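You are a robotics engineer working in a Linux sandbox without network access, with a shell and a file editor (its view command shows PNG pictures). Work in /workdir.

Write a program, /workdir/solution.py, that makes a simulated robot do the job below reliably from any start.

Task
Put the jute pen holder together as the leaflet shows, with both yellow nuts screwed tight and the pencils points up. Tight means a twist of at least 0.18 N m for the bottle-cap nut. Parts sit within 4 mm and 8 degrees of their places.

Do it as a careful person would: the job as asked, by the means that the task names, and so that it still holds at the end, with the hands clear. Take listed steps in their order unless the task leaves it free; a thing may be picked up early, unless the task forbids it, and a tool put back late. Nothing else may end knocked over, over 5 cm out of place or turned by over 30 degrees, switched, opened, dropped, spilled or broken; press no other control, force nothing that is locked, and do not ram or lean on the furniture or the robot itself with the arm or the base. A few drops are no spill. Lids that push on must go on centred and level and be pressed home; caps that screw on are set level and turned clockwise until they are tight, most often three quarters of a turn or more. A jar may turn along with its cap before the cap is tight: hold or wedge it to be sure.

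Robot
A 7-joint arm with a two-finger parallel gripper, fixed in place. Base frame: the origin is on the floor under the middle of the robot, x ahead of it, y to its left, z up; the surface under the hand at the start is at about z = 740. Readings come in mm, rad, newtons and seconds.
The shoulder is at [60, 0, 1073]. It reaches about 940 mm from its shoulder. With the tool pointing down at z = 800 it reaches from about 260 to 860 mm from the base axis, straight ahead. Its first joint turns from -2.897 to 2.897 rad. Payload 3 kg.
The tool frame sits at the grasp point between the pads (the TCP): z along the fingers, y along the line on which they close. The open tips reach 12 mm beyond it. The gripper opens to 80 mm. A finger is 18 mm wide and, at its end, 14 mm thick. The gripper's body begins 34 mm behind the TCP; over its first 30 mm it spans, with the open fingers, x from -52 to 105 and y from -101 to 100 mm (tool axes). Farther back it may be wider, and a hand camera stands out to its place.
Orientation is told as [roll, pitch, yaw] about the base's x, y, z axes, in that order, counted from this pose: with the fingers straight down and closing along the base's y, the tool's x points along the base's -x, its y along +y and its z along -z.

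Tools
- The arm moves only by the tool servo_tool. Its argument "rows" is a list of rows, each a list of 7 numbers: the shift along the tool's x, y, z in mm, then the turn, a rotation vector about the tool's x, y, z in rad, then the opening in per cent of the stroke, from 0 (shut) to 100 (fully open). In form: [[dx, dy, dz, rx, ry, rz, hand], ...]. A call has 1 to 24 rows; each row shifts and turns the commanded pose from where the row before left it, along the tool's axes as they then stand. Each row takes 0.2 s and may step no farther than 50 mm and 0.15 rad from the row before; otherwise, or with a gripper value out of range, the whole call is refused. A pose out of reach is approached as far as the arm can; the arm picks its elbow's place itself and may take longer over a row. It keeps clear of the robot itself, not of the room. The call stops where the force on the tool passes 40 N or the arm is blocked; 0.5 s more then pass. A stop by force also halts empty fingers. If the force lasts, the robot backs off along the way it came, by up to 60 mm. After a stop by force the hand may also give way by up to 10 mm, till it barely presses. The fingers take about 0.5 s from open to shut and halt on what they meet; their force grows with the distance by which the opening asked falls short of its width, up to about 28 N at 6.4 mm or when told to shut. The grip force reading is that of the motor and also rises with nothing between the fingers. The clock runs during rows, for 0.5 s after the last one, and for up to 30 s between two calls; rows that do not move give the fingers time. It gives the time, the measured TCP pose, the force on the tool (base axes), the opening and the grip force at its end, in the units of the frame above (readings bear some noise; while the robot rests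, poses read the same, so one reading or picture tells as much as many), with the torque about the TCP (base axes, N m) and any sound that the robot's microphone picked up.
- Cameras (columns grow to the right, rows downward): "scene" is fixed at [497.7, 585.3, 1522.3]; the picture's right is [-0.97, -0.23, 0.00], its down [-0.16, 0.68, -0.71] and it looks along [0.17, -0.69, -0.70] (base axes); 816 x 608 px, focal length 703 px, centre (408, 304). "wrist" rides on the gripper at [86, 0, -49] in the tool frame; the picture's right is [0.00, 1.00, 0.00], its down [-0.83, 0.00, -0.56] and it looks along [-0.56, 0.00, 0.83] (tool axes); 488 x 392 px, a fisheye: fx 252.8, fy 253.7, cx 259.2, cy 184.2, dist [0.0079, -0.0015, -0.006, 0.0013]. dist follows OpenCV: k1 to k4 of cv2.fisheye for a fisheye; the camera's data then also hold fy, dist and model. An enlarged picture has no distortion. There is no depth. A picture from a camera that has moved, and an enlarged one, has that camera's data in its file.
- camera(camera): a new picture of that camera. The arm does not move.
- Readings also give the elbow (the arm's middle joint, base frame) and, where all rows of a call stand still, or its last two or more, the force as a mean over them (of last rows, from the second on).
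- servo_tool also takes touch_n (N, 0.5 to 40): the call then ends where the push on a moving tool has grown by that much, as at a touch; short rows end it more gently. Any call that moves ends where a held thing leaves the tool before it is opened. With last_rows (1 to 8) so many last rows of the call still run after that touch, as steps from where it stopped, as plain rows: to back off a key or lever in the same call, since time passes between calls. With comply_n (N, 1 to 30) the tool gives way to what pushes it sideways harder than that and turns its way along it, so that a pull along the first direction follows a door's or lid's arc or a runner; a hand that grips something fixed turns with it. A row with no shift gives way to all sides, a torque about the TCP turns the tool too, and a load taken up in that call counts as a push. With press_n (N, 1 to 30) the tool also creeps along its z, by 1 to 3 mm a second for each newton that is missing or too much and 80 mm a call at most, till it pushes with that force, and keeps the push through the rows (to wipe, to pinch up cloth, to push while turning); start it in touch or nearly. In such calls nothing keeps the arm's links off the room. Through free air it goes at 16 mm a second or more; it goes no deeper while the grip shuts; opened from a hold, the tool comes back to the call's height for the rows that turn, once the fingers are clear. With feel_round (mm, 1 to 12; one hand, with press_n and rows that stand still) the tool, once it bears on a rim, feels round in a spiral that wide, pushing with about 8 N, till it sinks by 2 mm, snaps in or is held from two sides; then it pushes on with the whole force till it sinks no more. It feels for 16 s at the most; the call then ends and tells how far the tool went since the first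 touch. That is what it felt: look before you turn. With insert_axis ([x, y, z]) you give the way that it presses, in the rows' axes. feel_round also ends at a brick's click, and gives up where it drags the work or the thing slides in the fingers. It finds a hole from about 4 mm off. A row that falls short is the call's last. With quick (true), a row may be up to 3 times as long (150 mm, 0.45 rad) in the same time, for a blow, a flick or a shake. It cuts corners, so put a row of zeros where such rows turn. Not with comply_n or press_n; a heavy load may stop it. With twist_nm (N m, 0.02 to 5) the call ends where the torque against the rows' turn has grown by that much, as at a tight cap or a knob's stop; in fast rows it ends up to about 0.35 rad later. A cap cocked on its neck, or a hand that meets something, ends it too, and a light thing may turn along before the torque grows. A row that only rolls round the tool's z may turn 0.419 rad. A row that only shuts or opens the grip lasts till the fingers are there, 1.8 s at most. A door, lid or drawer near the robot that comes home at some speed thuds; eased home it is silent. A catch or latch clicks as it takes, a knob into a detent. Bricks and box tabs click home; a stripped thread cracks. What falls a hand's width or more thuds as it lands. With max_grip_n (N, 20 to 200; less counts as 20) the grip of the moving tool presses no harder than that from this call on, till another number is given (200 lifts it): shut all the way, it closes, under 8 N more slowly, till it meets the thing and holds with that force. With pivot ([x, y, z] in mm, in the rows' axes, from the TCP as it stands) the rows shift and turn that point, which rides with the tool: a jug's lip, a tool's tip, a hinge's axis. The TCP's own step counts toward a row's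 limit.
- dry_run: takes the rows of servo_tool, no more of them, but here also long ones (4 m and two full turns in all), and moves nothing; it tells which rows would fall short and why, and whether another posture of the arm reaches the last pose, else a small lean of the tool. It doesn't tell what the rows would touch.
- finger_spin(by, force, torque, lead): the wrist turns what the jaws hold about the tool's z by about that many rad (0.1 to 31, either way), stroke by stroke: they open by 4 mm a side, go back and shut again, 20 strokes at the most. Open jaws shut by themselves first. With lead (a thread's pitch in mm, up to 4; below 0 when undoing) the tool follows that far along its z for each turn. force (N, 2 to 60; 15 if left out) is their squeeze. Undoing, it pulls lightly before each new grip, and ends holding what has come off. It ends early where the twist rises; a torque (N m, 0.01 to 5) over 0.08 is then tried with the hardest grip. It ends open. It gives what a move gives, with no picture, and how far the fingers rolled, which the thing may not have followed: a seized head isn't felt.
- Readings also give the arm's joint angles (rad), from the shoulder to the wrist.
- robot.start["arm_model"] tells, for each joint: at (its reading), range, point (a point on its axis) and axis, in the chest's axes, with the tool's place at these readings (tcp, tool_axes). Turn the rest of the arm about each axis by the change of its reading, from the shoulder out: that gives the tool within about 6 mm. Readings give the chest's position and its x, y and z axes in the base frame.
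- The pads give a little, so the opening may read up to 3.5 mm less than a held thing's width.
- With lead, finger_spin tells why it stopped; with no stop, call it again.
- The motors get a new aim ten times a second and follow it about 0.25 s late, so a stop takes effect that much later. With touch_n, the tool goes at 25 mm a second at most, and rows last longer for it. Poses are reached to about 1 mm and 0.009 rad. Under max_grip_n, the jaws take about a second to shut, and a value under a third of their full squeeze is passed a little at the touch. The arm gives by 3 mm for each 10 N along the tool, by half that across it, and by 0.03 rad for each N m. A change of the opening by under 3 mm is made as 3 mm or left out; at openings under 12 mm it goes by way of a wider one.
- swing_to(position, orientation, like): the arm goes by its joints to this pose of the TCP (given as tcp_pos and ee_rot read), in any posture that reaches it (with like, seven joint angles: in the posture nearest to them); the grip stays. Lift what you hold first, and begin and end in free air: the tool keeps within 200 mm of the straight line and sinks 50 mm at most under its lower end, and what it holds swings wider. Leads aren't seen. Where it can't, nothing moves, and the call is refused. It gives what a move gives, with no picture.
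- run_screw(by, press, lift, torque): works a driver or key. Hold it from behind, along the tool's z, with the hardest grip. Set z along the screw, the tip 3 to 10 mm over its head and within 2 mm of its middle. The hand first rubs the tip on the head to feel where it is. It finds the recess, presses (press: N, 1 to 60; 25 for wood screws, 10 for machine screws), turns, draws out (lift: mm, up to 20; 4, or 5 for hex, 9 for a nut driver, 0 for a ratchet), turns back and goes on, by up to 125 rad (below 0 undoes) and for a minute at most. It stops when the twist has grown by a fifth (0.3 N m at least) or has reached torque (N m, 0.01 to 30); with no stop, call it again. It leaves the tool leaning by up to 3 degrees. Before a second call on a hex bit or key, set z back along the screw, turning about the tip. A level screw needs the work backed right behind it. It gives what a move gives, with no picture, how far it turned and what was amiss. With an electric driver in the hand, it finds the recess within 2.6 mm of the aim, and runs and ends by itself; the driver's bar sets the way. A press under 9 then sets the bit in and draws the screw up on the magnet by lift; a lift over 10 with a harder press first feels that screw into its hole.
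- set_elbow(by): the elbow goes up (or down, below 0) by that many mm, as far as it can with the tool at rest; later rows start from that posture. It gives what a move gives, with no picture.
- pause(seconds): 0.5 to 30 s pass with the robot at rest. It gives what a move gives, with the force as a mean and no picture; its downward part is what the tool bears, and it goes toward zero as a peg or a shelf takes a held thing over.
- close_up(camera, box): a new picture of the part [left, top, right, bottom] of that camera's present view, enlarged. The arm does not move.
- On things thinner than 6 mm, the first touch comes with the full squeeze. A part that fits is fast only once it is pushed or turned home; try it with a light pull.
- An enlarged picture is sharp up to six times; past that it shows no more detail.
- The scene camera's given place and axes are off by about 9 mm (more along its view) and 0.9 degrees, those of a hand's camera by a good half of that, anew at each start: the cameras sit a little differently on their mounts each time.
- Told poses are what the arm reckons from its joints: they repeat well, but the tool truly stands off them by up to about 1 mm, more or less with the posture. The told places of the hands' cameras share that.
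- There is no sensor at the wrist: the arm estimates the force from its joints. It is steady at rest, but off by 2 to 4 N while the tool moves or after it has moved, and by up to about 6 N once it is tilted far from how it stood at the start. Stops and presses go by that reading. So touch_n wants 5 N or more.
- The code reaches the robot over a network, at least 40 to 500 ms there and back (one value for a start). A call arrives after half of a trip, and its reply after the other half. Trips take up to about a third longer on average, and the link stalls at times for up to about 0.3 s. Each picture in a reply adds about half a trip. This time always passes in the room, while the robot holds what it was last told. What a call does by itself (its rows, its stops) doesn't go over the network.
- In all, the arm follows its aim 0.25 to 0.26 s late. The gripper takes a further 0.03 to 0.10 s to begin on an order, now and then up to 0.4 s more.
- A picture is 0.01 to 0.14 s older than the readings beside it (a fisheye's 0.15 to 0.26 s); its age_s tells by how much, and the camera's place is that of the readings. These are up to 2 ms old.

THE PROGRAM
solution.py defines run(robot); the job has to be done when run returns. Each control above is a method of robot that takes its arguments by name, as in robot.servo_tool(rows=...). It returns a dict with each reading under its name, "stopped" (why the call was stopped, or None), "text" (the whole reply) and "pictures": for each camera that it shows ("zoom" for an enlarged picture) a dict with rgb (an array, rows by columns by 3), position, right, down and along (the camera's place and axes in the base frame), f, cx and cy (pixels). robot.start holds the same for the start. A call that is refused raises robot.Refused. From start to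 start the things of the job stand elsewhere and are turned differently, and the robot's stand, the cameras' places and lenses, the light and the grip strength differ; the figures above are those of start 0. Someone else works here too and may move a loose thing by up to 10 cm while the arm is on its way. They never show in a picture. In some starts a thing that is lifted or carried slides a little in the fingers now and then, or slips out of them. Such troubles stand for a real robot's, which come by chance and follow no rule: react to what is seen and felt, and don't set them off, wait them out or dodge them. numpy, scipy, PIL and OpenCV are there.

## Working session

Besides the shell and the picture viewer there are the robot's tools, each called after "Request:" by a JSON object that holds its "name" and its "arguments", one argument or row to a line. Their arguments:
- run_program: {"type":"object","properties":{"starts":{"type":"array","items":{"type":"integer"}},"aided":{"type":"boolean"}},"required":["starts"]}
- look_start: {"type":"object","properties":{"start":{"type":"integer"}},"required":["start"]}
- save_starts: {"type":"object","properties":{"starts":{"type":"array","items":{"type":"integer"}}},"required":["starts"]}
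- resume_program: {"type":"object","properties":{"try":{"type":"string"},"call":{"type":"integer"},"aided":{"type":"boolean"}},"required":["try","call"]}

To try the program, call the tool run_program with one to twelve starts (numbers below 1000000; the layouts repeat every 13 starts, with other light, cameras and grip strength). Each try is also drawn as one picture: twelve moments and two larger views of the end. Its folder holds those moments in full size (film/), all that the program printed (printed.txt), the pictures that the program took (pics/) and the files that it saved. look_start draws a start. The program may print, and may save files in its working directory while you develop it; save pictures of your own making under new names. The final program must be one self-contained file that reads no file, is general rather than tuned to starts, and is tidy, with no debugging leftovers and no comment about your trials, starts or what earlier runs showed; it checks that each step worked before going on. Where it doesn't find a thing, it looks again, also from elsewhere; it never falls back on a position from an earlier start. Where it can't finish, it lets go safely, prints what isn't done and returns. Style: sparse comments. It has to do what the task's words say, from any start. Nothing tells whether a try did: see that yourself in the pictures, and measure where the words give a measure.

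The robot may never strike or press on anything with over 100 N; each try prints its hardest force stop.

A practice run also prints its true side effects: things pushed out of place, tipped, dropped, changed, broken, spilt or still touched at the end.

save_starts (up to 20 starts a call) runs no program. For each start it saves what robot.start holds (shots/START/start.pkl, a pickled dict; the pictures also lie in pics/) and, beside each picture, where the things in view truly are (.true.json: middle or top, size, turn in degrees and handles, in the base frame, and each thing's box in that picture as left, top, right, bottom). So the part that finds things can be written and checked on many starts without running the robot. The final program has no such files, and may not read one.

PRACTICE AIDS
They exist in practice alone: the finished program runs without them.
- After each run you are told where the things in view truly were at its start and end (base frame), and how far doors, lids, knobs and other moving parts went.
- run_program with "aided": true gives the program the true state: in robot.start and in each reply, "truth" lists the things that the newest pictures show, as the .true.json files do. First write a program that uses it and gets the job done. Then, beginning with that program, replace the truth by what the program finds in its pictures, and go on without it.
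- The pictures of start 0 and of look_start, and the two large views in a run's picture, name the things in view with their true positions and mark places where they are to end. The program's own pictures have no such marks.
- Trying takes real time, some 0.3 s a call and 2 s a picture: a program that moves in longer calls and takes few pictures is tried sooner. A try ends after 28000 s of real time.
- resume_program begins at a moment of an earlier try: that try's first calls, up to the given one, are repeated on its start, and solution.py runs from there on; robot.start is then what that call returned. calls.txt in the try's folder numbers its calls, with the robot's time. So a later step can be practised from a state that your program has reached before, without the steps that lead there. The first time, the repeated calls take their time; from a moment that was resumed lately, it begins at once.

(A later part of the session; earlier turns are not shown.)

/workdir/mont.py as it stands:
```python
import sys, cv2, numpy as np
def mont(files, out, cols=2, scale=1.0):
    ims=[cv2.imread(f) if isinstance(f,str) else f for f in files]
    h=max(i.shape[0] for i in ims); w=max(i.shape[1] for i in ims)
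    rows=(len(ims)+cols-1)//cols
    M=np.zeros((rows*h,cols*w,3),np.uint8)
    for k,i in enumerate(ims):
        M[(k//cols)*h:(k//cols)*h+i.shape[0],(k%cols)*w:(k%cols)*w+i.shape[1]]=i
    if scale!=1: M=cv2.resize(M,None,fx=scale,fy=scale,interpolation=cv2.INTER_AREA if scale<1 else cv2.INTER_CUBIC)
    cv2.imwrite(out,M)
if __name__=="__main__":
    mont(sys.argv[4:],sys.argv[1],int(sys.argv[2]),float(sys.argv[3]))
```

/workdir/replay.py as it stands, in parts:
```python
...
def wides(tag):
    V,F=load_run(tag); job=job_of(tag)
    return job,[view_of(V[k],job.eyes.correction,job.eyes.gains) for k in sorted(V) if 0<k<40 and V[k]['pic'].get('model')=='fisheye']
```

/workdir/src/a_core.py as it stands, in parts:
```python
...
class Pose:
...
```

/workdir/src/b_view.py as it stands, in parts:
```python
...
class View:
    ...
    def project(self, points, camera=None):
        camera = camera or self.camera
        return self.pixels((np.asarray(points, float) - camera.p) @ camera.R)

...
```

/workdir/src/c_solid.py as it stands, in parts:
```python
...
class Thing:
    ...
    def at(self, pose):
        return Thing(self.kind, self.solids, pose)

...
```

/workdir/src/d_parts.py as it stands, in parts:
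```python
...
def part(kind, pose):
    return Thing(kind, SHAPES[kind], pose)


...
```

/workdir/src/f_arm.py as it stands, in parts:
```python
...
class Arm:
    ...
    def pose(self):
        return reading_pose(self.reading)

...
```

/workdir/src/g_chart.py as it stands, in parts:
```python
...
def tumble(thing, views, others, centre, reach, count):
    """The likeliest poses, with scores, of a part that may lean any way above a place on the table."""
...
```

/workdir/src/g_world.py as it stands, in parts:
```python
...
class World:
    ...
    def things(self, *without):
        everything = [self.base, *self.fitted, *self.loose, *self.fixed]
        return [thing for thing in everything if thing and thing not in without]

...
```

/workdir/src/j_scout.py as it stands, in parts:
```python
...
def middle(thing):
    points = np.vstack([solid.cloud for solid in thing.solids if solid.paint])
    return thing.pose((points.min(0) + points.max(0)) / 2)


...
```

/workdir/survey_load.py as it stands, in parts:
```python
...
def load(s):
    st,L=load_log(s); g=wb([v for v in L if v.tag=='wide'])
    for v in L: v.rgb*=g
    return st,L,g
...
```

```bash
cd /workdir && cat src/z_dev.py; cat replay.py; cat an.py; cat t_tum.py; cat im2.py; cat sub.py
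```

```text
# ================================================================ DEV HOOKS
import pickle as _pk, base64 as _b64, traceback as _tb, time as _time, zlib as _zl, os as _os
np.set_printoptions(precision=2, suppress=True, linewidth=200)
_LOG = []; _S = dict(calls=0, clock=0.0, job=None, n=0)
def _log(*a):
    _LOG.append(f"[{_S['calls']:4d} {_S['clock']:6.1f}] " + " ".join(str(x) for x in a))
    with open("log.txt", "a") as f: f.write(_LOG[-1] + "\n")
class _Robot:
    def __init__(s, r): s._r = r; s.start = r.start; s.Refused = r.Refused
    def __getattr__(s, name):
        if name.startswith("__"): raise AttributeError(name)
        def call(**k):
            _S["calls"] += 1
            try: rep = getattr(s._r, name)(**k)
            except s._r.Refused as e:
                _log("REFUSED", name, str(e)[:200]); raise
            _S["clock"] = rep.get("clock", _S["clock"]); _S["last"] = rep
            if rep.get("stopped") and "as was asked" not in rep["stopped"]: _log("  stopped:", rep["stopped"][:150], "F", rep.get("force"), "T", rep.get("torque"))
            for line in rep.get("text", "").split("\n"):
                if "sound" in line.lower() or "heard" in line.lower(): _log("  SOUND", line[:150])
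            return rep
        return call
def _draw(view, thing, others, tag):
    im = np.ascontiguousarray(np.clip(view.rgb, 0, 255).astype(np.uint8)[..., ::-1]) if not hasattr(view, "_im") else view._im
    o = Outline(view, view.camera, thing, [view.hand, *others], 1.5)
    if len(o.uv):
        o.scan(1.0, 14); o.match(np.zeros(len(o.uv)), 0.4)
        for uv, w, of, s in zip(o.uv, o.weight, o.offset, o.scale):
            ok = w > 0.12 and abs(of / s) < np.hypot(.4, .8 / s)
            cv2.circle(im, (int(round(uv[0] * 16)), int(round(uv[1] * 16))), 18, (255, 80, 0) if ok else (255, 0, 255), -1, cv2.LINE_AA, 4)
    view._im = im; view._k = getattr(view, "_k", 0) + 1
    cv2.putText(im, tag, (4, 14 * view._k), 0, .45, (0, 0, 0), 3); cv2.putText(im, tag, (4, 14 * view._k), 0, .45, (255, 255, 255), 1)
    cv2.imwrite(f"f{view._call:04d}.jpg", im)
_match = match
def match(thing, views, frame, sigma, others, *a, **k):
    t = _time.process_time(); seen, share = _match(thing, views, frame, sigma, others, *a, **k)
    if len(views) == 1:
        d = frame.inv() * seen.pose * thing.pose.inv() * frame
        _log(f"    fit {thing.kind:14s} sh {share:.2f} d", d.p, "deg", np.degrees(rotvec(d.R)).round(1), f"{_time.process_time() - t:.1f}s")
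        for t in _S.get("last", {}).get("truth") or []:
            c = seen.pose(np.array(_MID[thing.kind])) if thing.kind in _MID else None
            if c is not None and np.linalg.norm(c - t["centre"]) < 14 and thing.kind.split()[-1] in t["name"]: _log("        truth err", c - t["centre"], "tilt", t["tilt"], "mine", round(np.degrees(seen.pose.lean), 1))
        _draw(views[0], seen, others, f"{views[0]._call} {thing.kind} {share:.2f}")
        _FITS.append((views[0]._call, thing.kind, (thing.pose.p, thing.pose.R), (frame.p, frame.R), sigma, [(o.kind, o.pose.p, o.pose.R) for o in others], a, k))
    return seen, share
_MID = {k: (0, 0, h / 2) for k, h in {"base": 66, "tall can": 117, "short can": 70, "reel": 34, "yoke": 5, "nut": 15, "red bangle": 12, "green bangle": 12, "orange divider": 56, "blue divider": 56, "red pencil": 135, "yellow pencil": 135, "blue pencil": 135}.items()}
_FITS = []; _VIEWS = {}
_wrist = Eyes.wrist
def _w(self, picture):
    v = _wrist(self, picture); v._call = _S["calls"]
    _VIEWS[v._call] = dict(jpg=cv2.imencode(".jpg", np.asarray(picture["rgb"])[..., :3], [cv2.IMWRITE_JPEG_QUALITY, 97, cv2.IMWRITE_JPEG_SAMPLING_FACTOR, cv2.IMWRITE_JPEG_SAMPLING_FACTOR_444])[1].tobytes(), pic={k: x for k, x in picture.items() if k != "rgb"}, tool=(v.tool.p, v.tool.R), width=v.width, corr=self.correction.copy(), gains=self.gains.copy())
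    return v
Eyes.wrist = _w
def _hook(cls, name, after=None, before=None):
    f = getattr(cls, name)
    def g(self, *a, **k):
        if before: before(self, *a, **k)
        r = f(self, *a, **k)
        if after: after(self, r, *a, **k)
        return r
    setattr(cls, name, g)
def _hd(job, p): return round(np.degrees(wrap(np.arctan2(-p.R[0, 1], p.R[1, 1]) - job.world.base.pose.yaw)))
def _save(job, tag):
    rob = job.arm.robot; rd = job.arm.reading
    job.arm.robot = job.eyes.robot = None; job.arm.reading = {k: v for k, v in rd.items() if k not in ("pictures", "truth")}
    st = dict(arm={k: v for k, v in job.arm.__dict__.items()}, eyes={k: v for k, v in job.eyes.__dict__.items() if k not in ("arm", "lens")},
              world=job.world.__dict__, held=(job.mover.held, 0), scout={k: v for k, v in job.scout.__dict__.items() if k not in ("arm", "eyes", "mover", "world")}, left=len(job.left), own={k: v for k, v in job.__dict__.items() if k not in ("arm", "eyes", "world", "mover", "scout", "left")},
              lens={k: v for k, v in job.eyes.lens.__dict__.items() if k != "rgb"})
    _pk.dump(_plain(st), open(f"state{_S['calls']:04d}.pkl", "wb"))
    job.arm.robot = job.eyes.robot = rob; job.arm.reading = rd
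    _log("STATE", tag)
def _plain(o):
    if isinstance(o, Thing): return ("@T", o.kind, _plain(o.pose), None if o.kind in SHAPES else _plain(o.solids))
    if isinstance(o, Step): return None
    if isinstance(o, (Pose, Solid, Kinematics, Grasp)): return ("@O", type(o).__name__, _plain({k: v for k, v in o.__dict__.items() if k != "cloud"}))
    if isinstance(o, dict): return {k: _plain(v) for k, v in o.items()}
    if isinstance(o, (list, tuple)): return type(o)(_plain(v) for v in o)
    return o
def _rich(o):
    if isinstance(o, tuple) and o and isinstance(o[0], str) and o[0] == "@T": return Thing(o[1], SHAPES[o[1]] if o[3] is None else _rich(o[3]), _rich(o[2]))
    if isinstance(o, tuple) and o and isinstance(o[0], str) and o[0] == "@O":
        x = object.__new__(globals()[o[1]]); x.__dict__.update(_rich(o[2])); return x
    if isinstance(o, dict): return {k: _rich(v) for k, v in o.items()}
    if isinstance(o, (list, tuple)): return type(o)(_rich(v) for v in o)
    return o
def _restore(robot, blob):
    st = _rich(_pk.loads(blob)); job = object.__new__(Job)
    job.arm = object.__new__(Arm); job.arm.__dict__.update(st["arm"]); job.arm.robot = robot
    job.eyes = object.__new__(Eyes); job.eyes.__dict__.update(st["eyes"]); job.eyes.robot = robot; job.eyes.arm = job.arm
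    job.eyes.lens = object.__new__(View); job.eyes.lens.__dict__.update(st["lens"]); job.eyes.lens.rgb = np.zeros((392, 488, 3))
    job.world = World(740); job.world.__dict__.update(st["world"])
    job.mover = Mover(job.arm, job.eyes, job.world); job.mover.held, _ = st["held"]
    job.scout = Scout(job.arm, job.eyes, job.mover, job.world); job.scout.__dict__.update(st["scout"])
    job.left = leaflet()[18 - st["left"]:]; job.__dict__.update(st["own"])
    return job
def _stock(self, r, *a, **k):
    F = self.frame.inv()
    _log("stock table", round(self.world.table, 2), "clutter", len(self.world.clutter), "wall", self.world.walls[0].solids[0].pose.p[0], "corr", self.eyes.correction * [1, 1, 1, 1e3, 1e3, 1e3])
    _log("   ", "; ".join(f"{t.kind} {middle(t)[:2].round(1)}" for t in [self.world.base] + self.world.loose))
_hook(Scout, "take_stock", _stock)
_hook(Job, "do", before=lambda self, step: (_log("=== STEP", step, step.seat.p), self.surveyed and _save(self, step.kind)))
_hook(Scout, "survey", lambda self, r: (setattr(_S["job"], "surveyed", True), _save(_S["job"], "surveyed")))
def _chosen(self, r, things, step):
    th, g, p, direct = r
    _log(f"  plan{'' if direct else ' STOPOVER'} c{g.cost:.1f}+{p.cost:.1f} w{g.width} at", g.pose((0, 0, 3)).round(), f"tilt {np.degrees(np.arcsin(-g.pose.R[2, 0])):.0f} pick hd {_hd(self, p.pose)} roll {np.degrees(p.pose.R[2, 1]):.0f} op {p.opening} rm {p.room:.1f} slack {self.arm.kin.slack(p.pose):.0f}")
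_hook(Job, "choose", _chosen)
_hook(Job, "place", before=lambda self, step, p: _log(f"  put seat {step.seat.p} c{p.cost:.1f} hd {_hd(self, p.pose)} op {p.opening} rm {p.room:.1f} lift {p.lift}"))
_hook(Job, "stroke", lambda self, r, *a: _log(f"  twist {'T' if r else '-' if a[-1] else '.'}"))
_hook(Job, "hover", before=lambda self, th, p, _: p.stroke and _log(f"  strokes c{p.cost:.1f} hd {_hd(self, p.pose)} tilt {np.degrees(np.arcsin(-p.pose.R[2, 0])):.0f} op {p.opening} rm {p.room:.1f} stroke {np.degrees(p.stroke):.0f}"))
_hook(Job, "take", lambda self, r, *a: _log("  taken width", self.arm.width))
_hook(Job, "blockers", lambda self, r, *a: _log("  blockers", [t.kind for t in r]))
_hook(Job, "sideways", lambda self, r, *a: r.any() and _log("  sideways", r))
_hook(Job, "sight", lambda self, r, step, gate, **k: _log(f"  sight {gate} foot {self.foot():.1f} offset", r))
_hook(Job, "pass_gate", lambda self, r, *a: _log(f"  passed foot {self.foot():.1f}"))
_hook(Job, "lower", lambda self, r, *a: _log(f"  lowered foot {self.foot():.1f}", "F", self.arm.reading["force"]))
_hook(Job, "trace", lambda self, r, *a: _log("  traced", r))
_hook(Job, "tighten", lambda self, r, step: _log("  tight after", round(np.degrees(step.turned))))
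_hook(Scout, "search", before=lambda self, *a: _log("  SEARCH", *a))
_hook(Scout, "candidates", lambda self, r, chart, kind, *a: _S["job"].surveyed and _log("    candidates", kind, [(round(float(m), 2), middle(t).round().astype(int).tolist()) for m, t in r[:5]], "TRUTH", [(t["centre"], t["yaw"], t["tilt"]) for t in _S["last"].get("truth") or [] if all(w in t["name"] for w in kind.split())]))
def _moved(self, r, *poses, **k):
    e = self.pose.p - poses[-1].p
    if "touch_n" in k or "twist_nm" in k or np.linalg.norm(e) > 2.2: _log("      move", "ok" if r else "STOP", "err", e, "mrad", (rotvec(self.pose.R @ poses[-1].R.T) * 1e3).round(), "F", self.reading["force"], "touch" if "touch_n" in k else f"T {self.reading['torque']}" if "twist_nm" in k else "")
_hook(Arm, "move", _moved)
def _gripped(self, r, *a, **k):
    job = _S["job"]
    _log("      grip", a, "->", self.width, self.reading["grasp_force"], "F", self.reading["force"], *(("T", self.reading["torque"], "off", self.pose.p - self.aim.p) if job.left and job.left[0].screw else ()))
_hook(Arm, "grip", _gripped)
_si = Setback.__init__
def _sb(self, *a):
    _si(self, *a); _log("!!! SETBACK", *a)
    n = len(_S["job"].left); _S[n] = _S.get(n, 0) + 1
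    if _S[n] > 6 or _S["clock"] > 2000: raise KeyboardInterrupt("dev abort")
_hook(Job, "recover", before=lambda self: isinstance(_sys.exc_info()[1], Setback) or _log("!!! SETBACK (error)", _tb.format_exc()[-900:]))
import sys as _sys
Setback.__init__ = _sb
_RESUME = None
def _experiment(job): job.assemble(); job.stand_back()
def run(robot):
    robot = _Robot(robot)
    try:
        if _RESUME:
            _S["calls"] = _RESUME[0]; job = _restore(robot, _zl.decompress(_b64.b64decode(_RESUME[1])))
        else: job = Job(robot)
        _S["job"] = job; _experiment(job)
    except BaseException:
        _log(_tb.format_exc()[-1200:]); print(_tb.format_exc()[-400:])
    _pk.dump((_VIEWS, _FITS), open("fits.pkl", "wb"))
    print("calls", _S["calls"], "clock", _S["clock"], "left", len(job.left), "setbacks", len([l for l in _LOG if "SETBACK" in l]))
exec(open('/workdir/dev.py').read())
import time,re
_z=open('/workdir/src/z_dev.py').read()
exec(_z[_z.index('def _rich'):_z.index('def _stock')]); import pickle as _pk
def rundir(tag): return sorted(glob.glob('/workdir/runs/'+(tag[:-1] if tag[-1]=='/' else tag+'*')))[-1]
def load_run(tag):
    V,F=pickle.load(open(rundir(tag)+'/fits.pkl','rb')); return V,F
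def view_of(d,corr=None,gains=None):
    pic=dict(d['pic']); pic['rgb']=cv2.imdecode(np.frombuffer(d['jpg'],np.uint8),1)
    v=View(pic); v.rgb*=d['gains'] if gains is None else gains; v.tool=Pose(*d['tool']); v.width=d['width']; v.hand=Thing('hand',HAND+fingers(v.width),v.tool)
    v.camera=v.told.nudged(d['corr'] if corr is None else corr)
    if v.dist is not None: v.clear=v.uncovered([v.hand])
    return v
def job_of(tag,call=None):
    fs=sorted(glob.glob(rundir(tag)+'/state*.pkl'))
    f=fs[0] if call is None else [f for f in fs if int(f[-8:-4])<=call][-1]
    return _restore(None,open(f,'rb').read())
def wides(tag):
    V,F=load_run(tag); job=job_of(tag)
    return job,[view_of(V[k],job.eyes.correction,job.eyes.gains) for k in sorted(V) if 0<k<40 and V[k]['pic'].get('model')=='fisheye']
import sys,re
import numpy as np
num=lambda s:np.array([float(x) for x in re.findall(r'-?\d+\.?\d*',s)])
for r in sys.argv[1:]:
    print('#####',r); out=''; last=None; best={}
    def flush():
        global out,best
        for (c,k),(sh,e) in best.items(): out+=f' {k[:1] if k!=kind else ""}{int(sh*100)}'+(f'(e{e:.1f})' if e>1.6 else '')
        best={}
    for l in open(f'runs/{r}/log.txt'):
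        if not l.startswith('['): continue
        c=int(l[1:5]); b=l[14:].strip()
        if b.startswith('fit '):
            k=b[4:].split(' sh ')[0].strip(); sh=float(b.split(' sh ')[1][:4])
            if best and c!=list(best)[0][0]: flush()
            last=(c,k) if sh>best.get((c,k),(-1,))[0]+(0.1 if (c,k) in best else 0) else None
            if last: best[last]=(sh,0)
            continue
        if b.startswith('truth err'):
            if last: e=np.linalg.norm(num(b.split('tilt')[0])); best[last]=(best[last][0],min(e,best[last][1] or 99))
            continue
        flush()
        if '=== STEP' in b: print(out); kind=b.split(' the ')[1].split(' [')[0]; out=f'{c:4d} {"TIGHTEN" if "tighten" in b else kind:14s}'
        elif b.startswith('plan'): out+=' '+re.sub(r' w\d+ at.*tilt (\S+) pick.*rm (\S+) slack',r' t\1 rm\2 sl',b[5:])+':'
        elif b.startswith('put'): out+=' |put '+re.sub(r'.*\] (c\S+) .* rm (\S+) lift ',r'\1 rm\2 l',b)+':'
        elif b.startswith('move STOP') and 'touch' in b: out+=f' STOP{num(b)[2]:.0f}'
        elif b.startswith('passed'): out+=' >'
        elif b.startswith('lowered'): out+=' low'+b.split()[2]
        elif b.startswith('traced'): out+=' '+b.split()[1]
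        elif b.startswith('STATE surveyed'): out=out[:19]
        elif b.startswith('twist'): out+=' '+b[6:]
        elif any(k in b for k in ('SETBACK','SEARCH','SOUND','stopped:','tight after','sideways','blockers')): out+=' <'+b[:70]+'>'
    flush(); print(out)
exec(open('replay.py').read())
np.set_printoptions(precision=2,suppress=True,linewidth=200)
tag,kind=sys.argv[1]+'/',sys.argv[2]; calls=[int(c) for c in sys.argv[3].split(',')]; c=np.array([float(x) for x in sys.argv[4].split(',')]+[740]); reach=float(sys.argv[5])
V,F=load_run(tag); job=job_of(tag,calls[0]); views=[view_of(V[k]) for k in calls]
others=job.world.things()
t=time.time(); th=part(kind,Pose())
found=tumble(th,views,others,c,reach,5); print(time.time()-t)
res=[]
for s,p in found:
    g=th.at(p); seen,share=match(g,views,Pose(middle(g)),(5,5,5,.15,.15,.15),others,None,(4,2.5,1.2,.8) if views[0].dist is None else (5,4,3))
    print(round(s,2),middle(g),round(np.degrees(p.lean)),'->',middle(seen),round(np.degrees(seen.pose.lean)),round(share,2)); res.append((share,seen))
seen=max(res,key=lambda r:r[0])[1]
ims=[]
for v in views:
    ims+=[cv2.resize(draw(v,v.camera,seen,[v.hand,*others]),(488,488)),cv2.resize(cv2.cvtColor((Silhouette(v,th,others).like*255).astype(np.uint8),cv2.COLOR_GRAY2BGR),(488,488))]
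mont(ims,'v/a.png',4,.8)
import sys,glob,cv2
sys.path.insert(0,'/workdir')
from mont import mont
n=int(sys.argv[1]); k=float(sys.argv[2]); fs=[]
for a in sys.argv[3:]:
    if 'start' in a: d='/workdir/runs/'+a; continue
    al=sorted(glob.glob(d+'/f[0-9]*.jpg'))
    if a[0]=='p': fs+=glob.glob(d+f'/pics/{int(a[1:]):03d}_*.png')
    elif '-' in a:
        lo,hi=map(int,a.split('-')); fs+=[f for f in al if lo<=int(f[-8:-4])<=hi]
    else: fs.append([f for f in al if int(f[-8:-4])<=int(a)][-1])
mont([cv2.resize(cv2.imread(f),(488,488)) for f in fs],'/workdir/v/a.png',n,k)
def sub(p,a,b,n=1):
    p='/workdir/src/'+p; s=open(p).read(); assert s.count(a)>=1,(p,a); assert n!=1 or s.count(a)==1,('many',p,a); open(p,'w').write(s.replace(a,b))
```

View /workdir/start0/pics/000_scene.png

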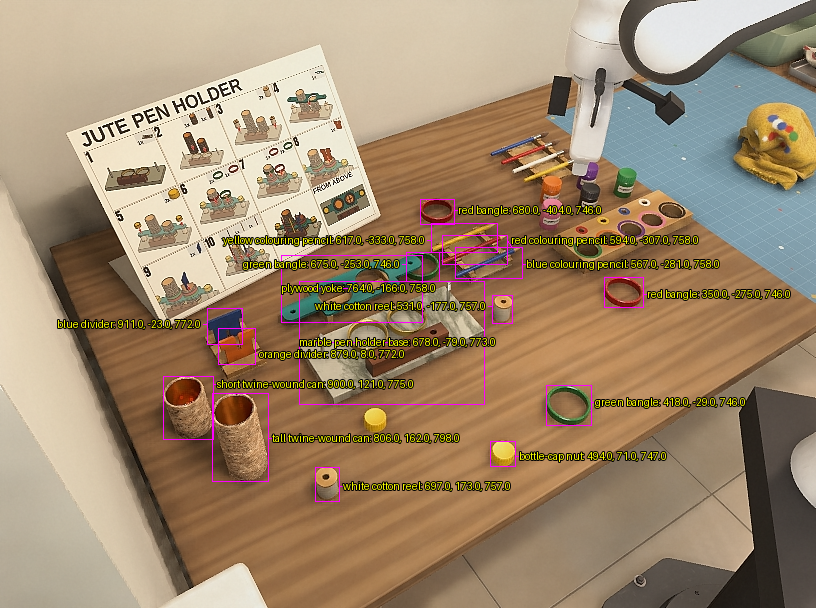

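```bash
cd /workdir && ls runs | tail -30; ls runs/019_start51 | head -30; cat t_marg.py; cat mock.py; cat t_plan.py; cat dev.py
```

```text
010_start1
011_start1
012_start1
013_start1
014_start1
015_start1
016_start1
017_start0
017_start1
017_start4
018_start1
018_start12
018_start2
018_start4
018_start5
018_start7
019_start39
019_start41
019_start42
019_start43
019_start44
019_start45
019_start46
019_start47
019_start48
019_start49
019_start50
019_start51
020_start42
021_start44
calls.txt
f0053.jpg
f0057.jpg
f0061.jpg
f0071.jpg
f0073.jpg
f0077.jpg
f0082.jpg
f0084.jpg
f0094.jpg
f0096.jpg
f0100.jpg
f0105.jpg
f0109.jpg
f0119.jpg
f0121.jpg
f0125.jpg
f0131.jpg
f0136.jpg
f0146.jpg
f0148.jpg
f0152.jpg
f0158.jpg
f0163.jpg
f0173.jpg
f0177.jpg
f0181.jpg
f0185.jpg
f0187.jpg
f0189.jpg
exec(open('replay.py').read())
np.set_printoptions(precision=2,suppress=True,linewidth=200)
for r in sys.argv[1:]:
    job,views=wides(r+'/'); sc=job.scout; F=sc.frame.inv(); out=[]
    c0=Scout.candidates
    def cand(chart,kind,*a):
        f=c0(sc,chart,kind,*a)
        out.append((kind,[(round(float(m),2),F(middle(t))[:2].round().astype(int).tolist()) for m,t in f[:3]])); return f
    sc.candidates=cand
    sc.take_stock(views,KIT)
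    print(r,job.eyes.gains)
    last={k:f for k,f in out}
    for k,f in last.items():
        if len(f)==0 or f[0][0]<1.0 or (len(f)>1 and f[0][0]-f[1][0]<0.35): print('   ',k,f)
exec(open('/workdir/replay.py').read())
class Mock:
    class Refused(Exception): pass
    def __init__(s,job):
        s.job=job; s.pose=job.arm.pose; s.q=job.arm.joints; s.w=job.arm.width; s.obj=None; s.tz=0; s.n=0
        job.arm.robot=job.eyes.robot=s
    def rd(s):
        q=s.job.arm.kin.solve(s.pose,s.q); s.q=s.q if q is None else q; s.n+=1
        g=s.obj is not None and s.w<s.obj
        return {'tcp_pos':s.pose.p.tolist(),'ee_rot':Rotation.from_matrix(s.pose.R@DOWN).as_euler('xyz').tolist(),'joint angles':list(s.q),'grip_width':s.obj if g else s.w,'grasp_force':28*g,'stopped':None,'force':[0,0,0],'torque':[0,0,s.tz*g],'text':''}
    def servo_tool(s,rows,**k):
        assert 1<=len(rows)<=24
        for r in rows:
            assert np.linalg.norm(r[:3])<=50 and np.linalg.norm(r[3:6])<=0.15 and 0<=r[6]<=100
            s.pose=s.pose.nudged(np.array(r)); s.w=r[6]*.8
        return s.rd()
    def swing_to(s,position,orientation,like):
        s.pose=reading_pose(dict(tcp_pos=position,ee_rot=orientation)); s.q=np.array(like); return s.rd()
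exec(open('/workdir/dev.py').read())
import time
ALL=pickle.load(open('layouts.pkl','rb'))
def job_for(s):
    A=ALL[s]; P=[]
    for k,p,R in A['parts']:
        if not any(q.kind==k and np.linalg.norm(q.pose.p-p)<10 for q in P): P.append(part(k,Pose(p,R)))
    T=Pose(*A['T']); w=World(740); w.base=[p for p in P if p.kind=='base'][0]; w.loose=[p for p in P if p.kind!='base']
    w.fixed=[part('leaflet',Pose(*A['lf'])),part('cradle',T),part('divider rack',T*Pose((-205,-15.5,0))),part('pencil rack',T*Pose((217,-25,0)))]
    w.walls=[Thing('wall',[box((-440,-400),(-600,500),(0,600))],T)]
    w.bare=T([(u,v,0) for u in range(-330,330,20) for v in range(-380,0,20)])[:,:2]
    class O: pass
    j=object.__new__(Job); j.arm=O(); j.arm.kin=Kinematics(start(s)); j.world=w; j.scout=O(); j.scout.frame=T; j.left=leaflet()
    return j
hd=lambda q,w:np.degrees(wrap(np.arctan2(-q.R[0,1],q.R[1,1])-w.base.pose.yaw))
if __name__=='__main__':
  lim=float(sys.argv[1])
  for s in map(int,sys.argv[2:]):
    j=job_for(s); w=j.world; kin=j.arm.kin; print('layout',s)
    for step in j.left:
        t=time.time(); goal=w.base.pose*step.seat
        if step.screw:
            b=plan_strokes(kin,w,w.fitted[-1],goal)
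            print('  strokes',b and f"c{b.cost:.1f} {np.degrees(b.stroke):.0f} tilt {np.degrees(np.arcsin(-b.pose.R[2,0])):.0f} rm {b.room:.1f}",f'{time.time()-t:.1f}s'); w.fitted[-1].pose=goal; continue
        c=[p for p in w.loose if p.kind==step.kind]
        if c:
            try:
                th,g,a,direct=j.choose(c,step); b=j.target(th,step).stance(g)
                if not direct or g.cost+a.cost+b.cost>lim:
                    print(f"  {step.kind:15s} {'' if direct else 'STOPOVER'} {time.time()-t:4.1f}s c{g.cost:4.1f} w{g.width} {np.round(g.pose((0,0,3))).astype(int)} t{np.degrees(np.arcsin(-g.pose.R[2,0])):.0f} |hd{hd(a.pose,w):4.0f} roll{np.degrees(a.pose.R[2,1]):3.0f} op{a.opening} rm{a.room:4.1f} sl{kin.slack(a.pose):3.0f} c{a.cost:.1f} |", b and f"hd{hd(b.pose,w):4.0f} rm{b.room:4.1f} l{b.lift} c{b.cost:.1f}")
            except Setback as e: print('  ',e); th=c[0]
            w.loose.remove(th)
        w.fitted.append(part(step.kind,goal))
import pickle, sys, glob, json
sys.path.insert(0,'/workdir')
from mont import mont
for f in sorted(glob.glob('/workdir/src/[a-x]_*.py')): exec(compile(open(f).read(),f,'exec'))
def bgr(v): return np.ascontiguousarray(np.clip(v.rgb if hasattr(v,'rgb') else v,0,255).astype(np.uint8)[...,::-1])
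def start(s): return pickle.load(open(f'/workdir/shots/{s}/start.pkl','rb'))
def mount_of(st): return reading_pose(st).inv()*View(st['pictures']['wrist']).told
np.set_printoptions(precision=3,suppress=True,linewidth=170)
def draw(view,camera,thing,others=(),im=None,step=2.0):
    im=bgr(view) if im is None else im
    o=Outline(view,camera,thing,others,step)
    if len(o.uv):
        o.scan(1.0,14); o.match(np.zeros(len(o.uv)),0.4)
        for uv,w,of,s in zip(o.uv,o.weight,o.offset,o.scale):
            ok=w>0.12 and abs(of/s)<np.hypot(.4,.8/s)
            cv2.circle(im,(int(round(uv[0]*16)),int(round(uv[1]*16))),20,(255,80,0) if ok else (255,0,255),-1,cv2.LINE_AA,4)
    return im
from scipy.optimize import least_squares
def shapes(sol): return [s for solid in sol if solid.paint for s in (solid,*solid.holes)]
def dimfit(items,p0,sig,reaches=(3,1.5,1,0.7),step=1.5):
    """items: (view, f(p)->(camera,thing,others))"""
    keys=[k for k in p0 if sig.get(k,sig.get('*',0))>0]; p=dict(p0); S=np.array([sig.get(k,sig.get('*')) for k in keys]); x0=np.array([p0[k] for k in keys],float); x=x0.copy()
    def P(x): return {**p0,**dict(zip(keys,x))}
    for reach in reaches:
        J=[];r=[];w=[]
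        for v,f in items:
            c,t,oth=f(P(x)); o=Outline(v,c,t,oth,step)
            if not len(o.uv): continue
            o.scan(reach,14); o.match(np.zeros(len(o.uv)),reach*.5)
            sh=shapes(t.solids); U=np.zeros_like(o.points)
            for i,s in enumerate(sh): m=o.shape==i; U[m]=s.pose.inv()(o.points[m])/s.half
            cols=[]
            for d in np.eye(len(x))*1e-4:
                c2,t2,_=f(P(x+d)); Q=np.zeros_like(U)
                for i,s in enumerate(shapes(t2.solids)): m=o.shape==i; Q[m]=s.pose(U[m]*s.half)
                cols.append(((v.project(t2.pose(Q),c2)-o.uv)*o.normal).sum(1)/1e-4/o.scale)
            J.append(np.column_stack(cols)); r.append(o.offset/o.scale); w.append(o.weight)
        J=np.vstack(J); r=np.concatenate(r); w=np.concatenate(w); d=np.zeros(len(x))
        for n in (reach*.6,reach*.4,reach*.3,reach*.3,reach*.3):
            e=r-J@d; W=w/(1+(e/n)**2)**2/(2*n)**2
            d=np.linalg.solve((J.T*W)@J+np.diag(S**-2.),J.T@(W*r)-(x-x0)/S**2)
        x=x+d; e=r-J@d
    print('n',len(r),'med err',np.median(np.abs(e[w>.12])),'inl',np.mean((w>.12)&(np.abs(e)<.4)))
    return P(x)
def show(p): print({k:round(float(v),4 if abs(v)<.1 else 2) for k,v in p.items()})
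```

```bash
cd /workdir && grep -H "slipped out\|has slid\|SEARCH" runs/*/log.txt | cut -c1-150; ls runs/019_start51 | grep -v "^f0\|^state"; cat runs/019_start51/printed.txt | tail -8
```

```text
runs/018_start1/log.txt:[ 420  666.8]   SEARCH green bangle [  68.11 -549.81  746.15]
runs/018_start12/log.txt:[  61  110.5]   SEARCH short can [531.74 551.85 774.83]
runs/018_start2/log.txt:[ 113  215.4]   SEARCH reel [ 598.56 -260.71  756.4 ]
runs/018_start2/log.txt:[ 156  278.6]   SEARCH reel [ 598.56 -260.71  756.4 ]
runs/018_start2/log.txt:[ 202  350.7]   SEARCH reel [ 598.56 -260.71  756.4 ]
runs/018_start2/log.txt:[ 212  378.2]   SEARCH reel [ 559.44 -213.26  756.39]
runs/018_start2/log.txt:[ 255  441.9]   SEARCH reel [ 559.44 -213.26  756.39]
runs/018_start2/log.txt:[ 297  508.7]   SEARCH reel [ 559.44 -213.26  756.39]
runs/018_start2/log.txt:[ 339  577.7]   SEARCH reel [ 559.44 -213.26  756.39]
runs/018_start2/log.txt:[ 377  637.4]   SEARCH reel [ 559.44 -213.26  756.39]
runs/018_start2/log.txt:[ 421  706.7]   SEARCH reel [ 559.44 -213.26  756.39]
runs/018_start2/log.txt:[ 443  753.5]   SEARCH reel [ 564.64 -163.02  756.39]
runs/018_start4/log.txt:[ 104  178.5]   SEARCH reel [282.85 440.99 756.51]
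runs/019_start39/log.txt:[  61  116.4]   SEARCH short can [900.54 119.4  774.68]
runs/019_start41/log.txt:[ 419  768.3]   SEARCH green bangle [406.86  -5.98 745.69]
runs/019_start42/log.txt:[ 378  662.6]   SEARCH nut [467.25 713.6  748.73]
runs/019_start43/log.txt:[ 485  863.6] !!! SETBACK the green bangle slipped out
runs/019_start43/log.txt:[ 487  868.2]   SEARCH green bangle [589.92 412.23 765.57]
runs/019_start44/log.txt:[  69  113.6] !!! SETBACK the short can slipped out
runs/019_start44/log.txt:[  70  114.8]   SEARCH short can [656.18  85.91 776.66]
runs/019_start45/log.txt:[ 403  688.4] !!! SETBACK the green bangle slipped out
runs/019_start50/log.txt:[ 112  173.8]   SEARCH reel [484.32 396.76 757.02]
runs/019_start51/log.txt:[ 171  302.2] !!! SETBACK the yoke slipped out
runs/019_start51/log.txt:[ 181  315.2]   SEARCH yoke [567.03 331.3  915.64]
runs/019_start51/log.txt:[ 220  394.8]   SEARCH yoke [567.03 331.3  915.64]
runs/019_start51/log.txt:[ 285  533.8]   SEARCH yoke [567.03 331.3  915.64]
runs/019_start51/log.txt:[ 356  698.0]   SEARCH yoke [567.03 331.3  915.64]
runs/019_start51/log.txt:[ 437  896.7]   SEARCH yoke [567.03 331.3  915.64]
runs/019_start51/log.txt:[ 514 1068.2]   SEARCH yoke [567.03 331.3  915.64]
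calls.txt
film
film.png
fits.pkl
log.txt
pics
printed.txt
solution.py
    raise Setback(f"the {kind} is not to be found")
          ~~~~~~~^^^^^^^^^^^^^^^^^^^^^^^^^^^^^^^^^^
  File "solution.py", line 2175, in _sb
    if _S[n] > 6 or _S["clock"] > 2000: raise KeyboardInterrupt("dev abort")
                                        ^^^^^^^^^^^^^^^^^^^^^^^^^^^^^^^^^^^^
KeyboardInterrupt: dev abort

calls 577 clock 1223.3 left 14 setbacks 7
```

```bash
cd /workdir && python - <<'E'
import json,glob
f=sorted(glob.glob('shots/0/pics/*scene*.true.json'))[0]
d=json.load(open(f))
for t in (d if isinstance(d,list) else d['things']): print(t)
E
```

```text
{'name': 'marble pen holder base', 'centre': [678.0, -79.0, 773.0], 'size': [250.0, 110.0, 66.0], 'yaw': -136.0, 'tilt': 0, 'foot_top_z': [740.0, 806.0], 'box': [299, 281, 484, 404]}
{'name': 'tall twine-wound can', 'centre': [806.0, 162.0, 798.0], 'size': [50.0, 50.0, 117.0], 'yaw': -94.0, 'tilt': 0, 'foot_top_z': [740.0, 857.0], 'box': [212, 393, 268, 481]}
{'name': 'short twine-wound can', 'centre': [900.0, 121.0, 775.0], 'size': [50.0, 50.0, 70.0], 'yaw': -110.0, 'tilt': 0, 'foot_top_z': [740.0, 810.0], 'box': [163, 376, 213, 439]}
{'name': 'white cotton reel', 'centre': [697.0, 173.0, 757.0], 'size': [27.0, 27.0, 34.0], 'yaw': -174.0, 'tilt': 0, 'foot_top_z': [740.0, 774.0], 'box': [315, 467, 339, 501]}
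{'name': 'white cotton reel', 'centre': [531.0, -177.0, 757.0], 'size': [27.0, 27.0, 34.0], 'yaw': 7.0, 'tilt': 0, 'foot_top_z': [740.0, 774.0], 'box': [492, 295, 512, 323]}
{'name': 'plywood yoke', 'centre': [764.0, -166.0, 758.0], 'size': [242.0, 68.0, 5.0], 'yaw': -134.0, 'tilt': 0, 'foot_top_z': [756.0, 761.0], 'box': [281, 255, 422, 322]}
{'name': 'red bangle', 'centre': [350.0, -275.0, 746.0], 'size': [60.0, 60.0, 12.0], 'yaw': -34.0, 'tilt': 0, 'foot_top_z': [740.0, 752.0], 'box': [604, 277, 643, 307]}
{'name': 'green bangle', 'centre': [675.0, -253.0, 746.0], 'size': [60.0, 60.0, 12.0], 'yaw': 59.0, 'tilt': 0, 'foot_top_z': [740.0, 752.0], 'box': [406, 252, 439, 281]}
{'name': 'green bangle', 'centre': [418.0, -29.0, 746.0], 'size': [60.0, 60.0, 12.0], 'yaw': 107.0, 'tilt': 0, 'foot_top_z': [740.0, 752.0], 'box': [546, 385, 591, 425]}
{'name': 'red bangle', 'centre': [680.0, -404.0, 746.0], 'size': [60.0, 60.0, 12.0], 'yaw': -27.0, 'tilt': 0, 'foot_top_z': [740.0, 752.0], 'box': [420, 199, 454, 224]}
{'name': 'orange divider', 'centre': [879.0, 8.0, 772.0], 'size': [50.0, 4.0, 56.0], 'yaw': -134.0, 'tilt': 0, 'foot_top_z': [744.0, 800.0], 'box': [218, 328, 255, 364]}
{'name': 'blue divider', 'centre': [911.0, -23.0, 772.0], 'size': [50.0, 4.0, 56.0], 'yaw': -134.0, 'tilt': 0, 'foot_top_z': [744.0, 800.0], 'box': [207, 308, 242, 344]}
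{'name': 'red colouring pencil', 'centre': [594.0, -307.0, 758.0], 'size': [7.0, 7.0, 135.0], 'yaw': 136.0, 'tilt': 90, 'foot_top_z': [753.0, 762.0], 'box': [442, 235, 507, 264]}
{'name': 'yellow colouring pencil', 'centre': [617.0, -333.0, 758.0], 'size': [7.0, 7.0, 135.0], 'yaw': -44.0, 'tilt': 90, 'foot_top_z': [753.0, 762.0], 'box': [431, 223, 497, 252]}
{'name': 'blue colouring pencil', 'centre': [567.0, -281.0, 758.0], 'size': [7.0, 7.0, 135.0], 'yaw': -44.0, 'tilt': 90, 'foot_top_z': [753.0, 762.0], 'box': [455, 247, 522, 278]}
{'name': 'bottle-cap nut', 'centre': [494.0, 71.0, 747.0], 'size': [30.0, 30.0, 15.0], 'yaw': -160.0, 'tilt': 0, 'foot_top_z': [740.0, 755.0], 'box': [490, 441, 515, 466]}
```

```bash
cd /workdir && export OMP_NUM_THREADS=1 && python t_tum.py 019_start51 yoke 185,191 567,331 300; python - <<'E'
exec(open('replay.py').read())
np.set_printoptions(precision=1,suppress=True,linewidth=200)
for r in ['019_start41','019_start47']:
    job,views=wides(r+'/'); w=job.world
    for th in list(w.loose):
        c=middle(th); vs=sorted(views,key=lambda v:np.linalg.norm(v.project(c)-v.centre))[:3]
        t=time.time(); f=tumble(part(th.kind,Pose()),vs,w.things(th),np.r_[c[:2]+(50,-60),740],300,3)
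        print(r,f'{th.kind:15s}',f'{time.time()-t:.1f}s',[(round(float(s),2),int(np.linalg.norm(middle(th.at(p))-c)),int(np.degrees(np.arccos(abs(p.R[:,2]@th.pose.R[:,2]))))) for s,p in f])
E
```

```text
1.025754451751709
0.88 [613.85 287.58 764.3 ] 34 -> [615.63 287.8  757.89] 24 0.76
0.83 [614.74 279.7  779.98] 41 -> [615.96 287.61 759.16] 26 0.75
0.82 [610.27 293.37 776.91] 56 -> [611.18 289.45 770.55] 51 0.3
0.78 [595.72 261.88 846.21] 89 -> [595.32 258.88 848.76] 90 0.12
0.78 [609.46 286.7  766.08] 56 -> [612.51 287.8  760.06] 49 0.39
019_start41 yoke            1.4s [(0.74, 3, 18), (0.7, 4, 9), (0.67, 0, 6)]
019_start41 tall can        1.4s [(0.82, 1, 5), (0.82, 18, 24), (0.79, 12, 27)]
019_start41 short can       1.5s [(0.75, 11, 31), (0.74, 7, 28), (0.74, 11, 52)]
019_start41 orange divider  1.4s [(0.86, 11, 10), (0.84, 16, 52), (0.84, 13, 27)]
019_start41 blue divider    1.4s [(0.77, 8, 30), (0.77, 12, 46), (0.77, 5, 22)]
019_start41 red pencil      1.4s [(0.8, 3, 2), (0.75, 18, 2), (0.66, 10, 19)]
019_start41 yellow pencil   1.4s [(0.91, 2, 1), (0.89, 16, 0), (0.85, 5, 15)]
019_start41 blue pencil     1.4s [(0.61, 469, 53), (0.6, 437, 44), (0.59, 449, 50)]
019_start41 red bangle      1.4s [(0.77, 1, 2), (0.67, 3, 16), (0.64, 2, 15)]
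019_start41 red bangle      1.4s [(0.66, 1, 4), (0.57, 1, 14), (0.51, 8, 25)]
019_start41 green bangle    1.5s [(0.6, 1, 1), (0.56, 6, 16), (0.56, 6, 20)]
019_start41 green bangle    1.5s [(0.57, 380, 89), (0.55, 383, 75), (0.54, 380, 84)]
019_start41 nut             1.5s [(0.95, 5, 51), (0.95, 4, 35), (0.95, 6, 63)]
019_start41 nut             1.4s [(0.95, 6, 73), (0.95, 6, 81), (0.95, 6, 85)]
019_start41 reel            1.4s [(1.0, 387, 20), (1.0, 406, 31), (1.0, 393, 40)]
019_start41 reel            1.4s [(1.0, 253, 67), (1.0, 240, 63), (1.0, 218, 68)]
019_start47 yoke            1.5s [(0.81, 6, 28), (0.78, 4, 2), (0.76, 13, 59)]
019_start47 tall can        1.5s [(0.67, 12, 28), (0.66, 9, 29), (0.66, 25, 45)]
019_start47 short can       1.6s [(0.64, 6, 45), (0.63, 31, 31), (0.63, 6, 24)]
019_start47 orange divider  1.6s [(0.77, 10, 7), (0.75, 14, 33), (0.75, 11, 16)]
019_start47 blue divider    1.5s [(0.67, 16, 40), (0.66, 6, 24), (0.66, 16, 21)]
019_start47 red pencil      1.6s [(0.73, 4, 3), (0.69, 21, 0), (0.69, 264, 59)]
019_start47 yellow pencil   1.6s [(0.86, 265, 11), (0.83, 244, 17), (0.82, 251, 8)]
019_start47 blue pencil     1.6s [(0.66, 11, 5), (0.61, 12, 2), (0.59, 27, 3)]
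019_start47 red bangle      1.5s [(0.79, 1, 4), (0.72, 4, 14), (0.7, 5, 21)]
019_start47 red bangle      1.4s [(0.76, 0, 5), (0.67, 2, 16), (0.62, 2, 12)]
019_start47 green bangle    1.5s [(0.76, 0, 5), (0.7, 4, 15), (0.7, 3, 15)]
019_start47 green bangle    1.5s [(0.66, 266, 83), (0.66, 271, 69), (0.65, 6, 11)]
019_start47 nut             1.5s [(0.95, 4, 73), (0.94, 5, 71), (0.94, 4, 73)]
019_start47 nut             1.5s [(0.95, 6, 89), (0.94, 6, 69), (0.94, 5, 83)]
019_start47 reel            1.5s [(0.93, 454, 52), (0.92, 443, 31), (0.92, 450, 56)]
019_start47 reel            1.6s [(1.0, 114, 59), (1.0, 118, 54), (1.0, 130, 41)]
```

```bash
cd /workdir && python an.py 019_start43 | tail -12 | cut -c1-420; grep -n "candidates" runs/019_start43/log.txt | tail -5 | cut -c1-330; ls runs/019_start43/f0*.jpg | tail -12
```

```text
 522 red bangle     c0.3+0.0 t18 rm25.0 sl 191: 94 |put c0.1 rm6.6 l0: 52 b97 65 s94 67 > low69.3 77 True
 549 orange divider STOPOVER c1.0+0.7 t32 rm10.8 sl 28: 91 |put c0.2 rm25.0 l0: 88 low0.4
 569 orange divider c0.5+0.2 t-0 rm25.0 sl 169: 89 |put c0.5 rm3.3 l0: 89(e2.8) b78 90(e2.4) s95 94(e1.9) > low48.4 86(e5.2) 80 True
 600 blue divider   c2.2+3.3 t47 rm20.0 sl 6: 94 |put c2.3 rm4.3 l0: 85 b87 87 o96 89 > 89 o36 97 > low48.2 98 True
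 632 red pencil     c1.4+10.1 t70 rm3.4 sl 25: 96 STOP3 |put c0.1 rm11.1 l0: 76(e3.1) b87(e3.6) 89(e2.3) b75(e3.9) STOP6 86(e2.5) b74(e3.9) 87(e2.6) > STOP4 low22.6 94(e2.5) True
 663 yellow pencil  <blockers []> <!!! SETBACK the yellow pencil cannot be gripped where it is>
 663 yellow pencil  <blockers []> <!!! SETBACK the yellow pencil cannot be gripped where it is>
 663 yellow pencil  <blockers []> <!!! SETBACK the yellow pencil cannot be gripped where it is>
 663 yellow pencil  <blockers []> <!!! SETBACK the yellow pencil cannot be gripped where it is>
 663 yellow pencil  <blockers []> <!!! SETBACK the yellow pencil cannot be gripped where it is>
 663 yellow pencil  <blockers []> <!!! SETBACK the yellow pencil cannot be gripped where it is>
 663 yellow pencil  <blockers []> <!!! SETBACK the yellow pencil cannot be gripped where it is>
566:[ 492  874.7]     candidates green bangle [(1.96, [590, 408, 746]), (0.28, [723, 260, 746]), (0.05, [917, 158, 746])] TRUTH [([518.0, 544.0, 803.0], -143.0, 0), ([592.0, 410.0, 746.0], 35.0, 0)]
runs/019_start43/f0614.jpg
runs/019_start43/f0616.jpg
runs/019_start43/f0620.jpg
runs/019_start43/f0622.jpg
runs/019_start43/f0626.jpg
runs/019_start43/f0632.jpg
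runs/019_start43/f0636.jpg
runs/019_start43/f0646.jpg
runs/019_start43/f0648.jpg
runs/019_start43/f0653.jpg
runs/019_start43/f0657.jpg
runs/019_start43/f0663.jpg
```

```bash
cd /workdir && grep "fit .* pencil" runs/019_start43/log.txt | head -24 | cut -c1-120; python im2.py 2 1.2 019_start43 0-58 632
```

```text
[  51   99.2]     fit red pencil     sh 0.79 d [ 0.35 -1.51 -0.13] deg [-0.  -0.   1.1] 0.1s
[  51   99.2]     fit red pencil     sh 0.79 d [-8.21  9.56 -0.11] deg [-0. -0.  1.] 0.1s
[  51   99.2]     fit red pencil     sh 0.69 d [-2.98  2.15 -0.05] deg [0. 0. 1.] 0.1s
[  51   99.2]     fit red pencil     sh 0.87 d [  7.84 -10.85  -0.1 ] deg [-0.  -0.   1.2] 0.1s
[  51   99.2]     fit red pencil     sh 0.87 d [-0.72  0.22 -0.11] deg [-0.  -0.   1.2] 0.1s
[  51   99.2]     fit red pencil     sh 0.55 d [-2.11  1.09 -0.06] deg [0. 0. 1.] 0.1s
[  51   99.2]     fit yellow pencil  sh 0.61 d [ 3.03 -1.63  0.04] deg [-0.  -0.   0.9] 0.0s
[  51   99.2]     fit yellow pencil  sh 0.64 d [-4.94  8.31 -0.04] deg [-0.  -0.   0.9] 0.0s
[  51   99.2]     fit yellow pencil  sh 0.54 d [ 4.93 -4.13  0.01] deg [0.  0.  0.9] 0.0s
[  51   99.2]     fit yellow pencil  sh 0.42 d [ 2.41 -0.77  0.01] deg [-0.  -0.   0.8] 0.0s
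[  51   99.2]     fit yellow pencil  sh 0.50 d [ 0.64  1.71 -0.02] deg [-0.  -0.   0.8] 0.0s
[  51   99.2]     fit yellow pencil  sh 0.32 d [ 0.37  2.51 -0.04] deg [-0.  -0.   3.5] 0.0s
[  51   99.2]     fit yellow pencil  sh 0.49 d [-12.18 -11.56  -0.1 ] deg [-0.  -0.   0.7] 0.0s
[  51   99.2]     fit yellow pencil  sh 0.31 d [-10.58 -11.75  -0.07] deg [ 0.   0.  -1.7] 0.0s
[  51   99.2]     fit yellow pencil  sh 0.49 d [-0.36 -4.08 -0.01] deg [-0.  -0.   0.7] 0.0s
[  51   99.2]     fit yellow pencil  sh 0.51 d [16.2  11.13  0.11] deg [-0.  -0.   0.7] 0.0s
[  51   99.2]     fit yellow pencil  sh 0.22 d [16.69 13.21  0.12] deg [ 0.   0.  -2.4] 0.0s
[  51   99.2]     fit yellow pencil  sh 0.48 d [ 0.56  8.09 -0.01] deg [-0.  -0.   0.7] 0.0s
[  51   99.2]     fit blue pencil    sh 0.79 d [ 1.08 -1.54  0.06] deg [0.  0.  0.1] 0.1s
[  51   99.2]     fit blue pencil    sh 0.79 d [-7.64  9.4   0.02] deg [-0.  -0.   0.2] 0.1s
[  51   99.2]     fit blue pencil    sh 0.79 d [  9.79 -12.49   0.05] deg [-0.  -0.   0.1] 0.1s
[  51   99.2]     fit blue pencil    sh 0.88 d [  8.58 -10.91   0.02] deg [0.  0.  0.2] 0.1s
[  51   99.2]     fit blue pencil    sh 0.87 d [-0.13  0.05  0.01] deg [0.  0.  0.2] 0.1s
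[  51   99.2]     fit blue pencil    sh 0.54 d [ 0.29 -0.44  0.06] deg [ 0.   0.  -0.2] 0.1s
```

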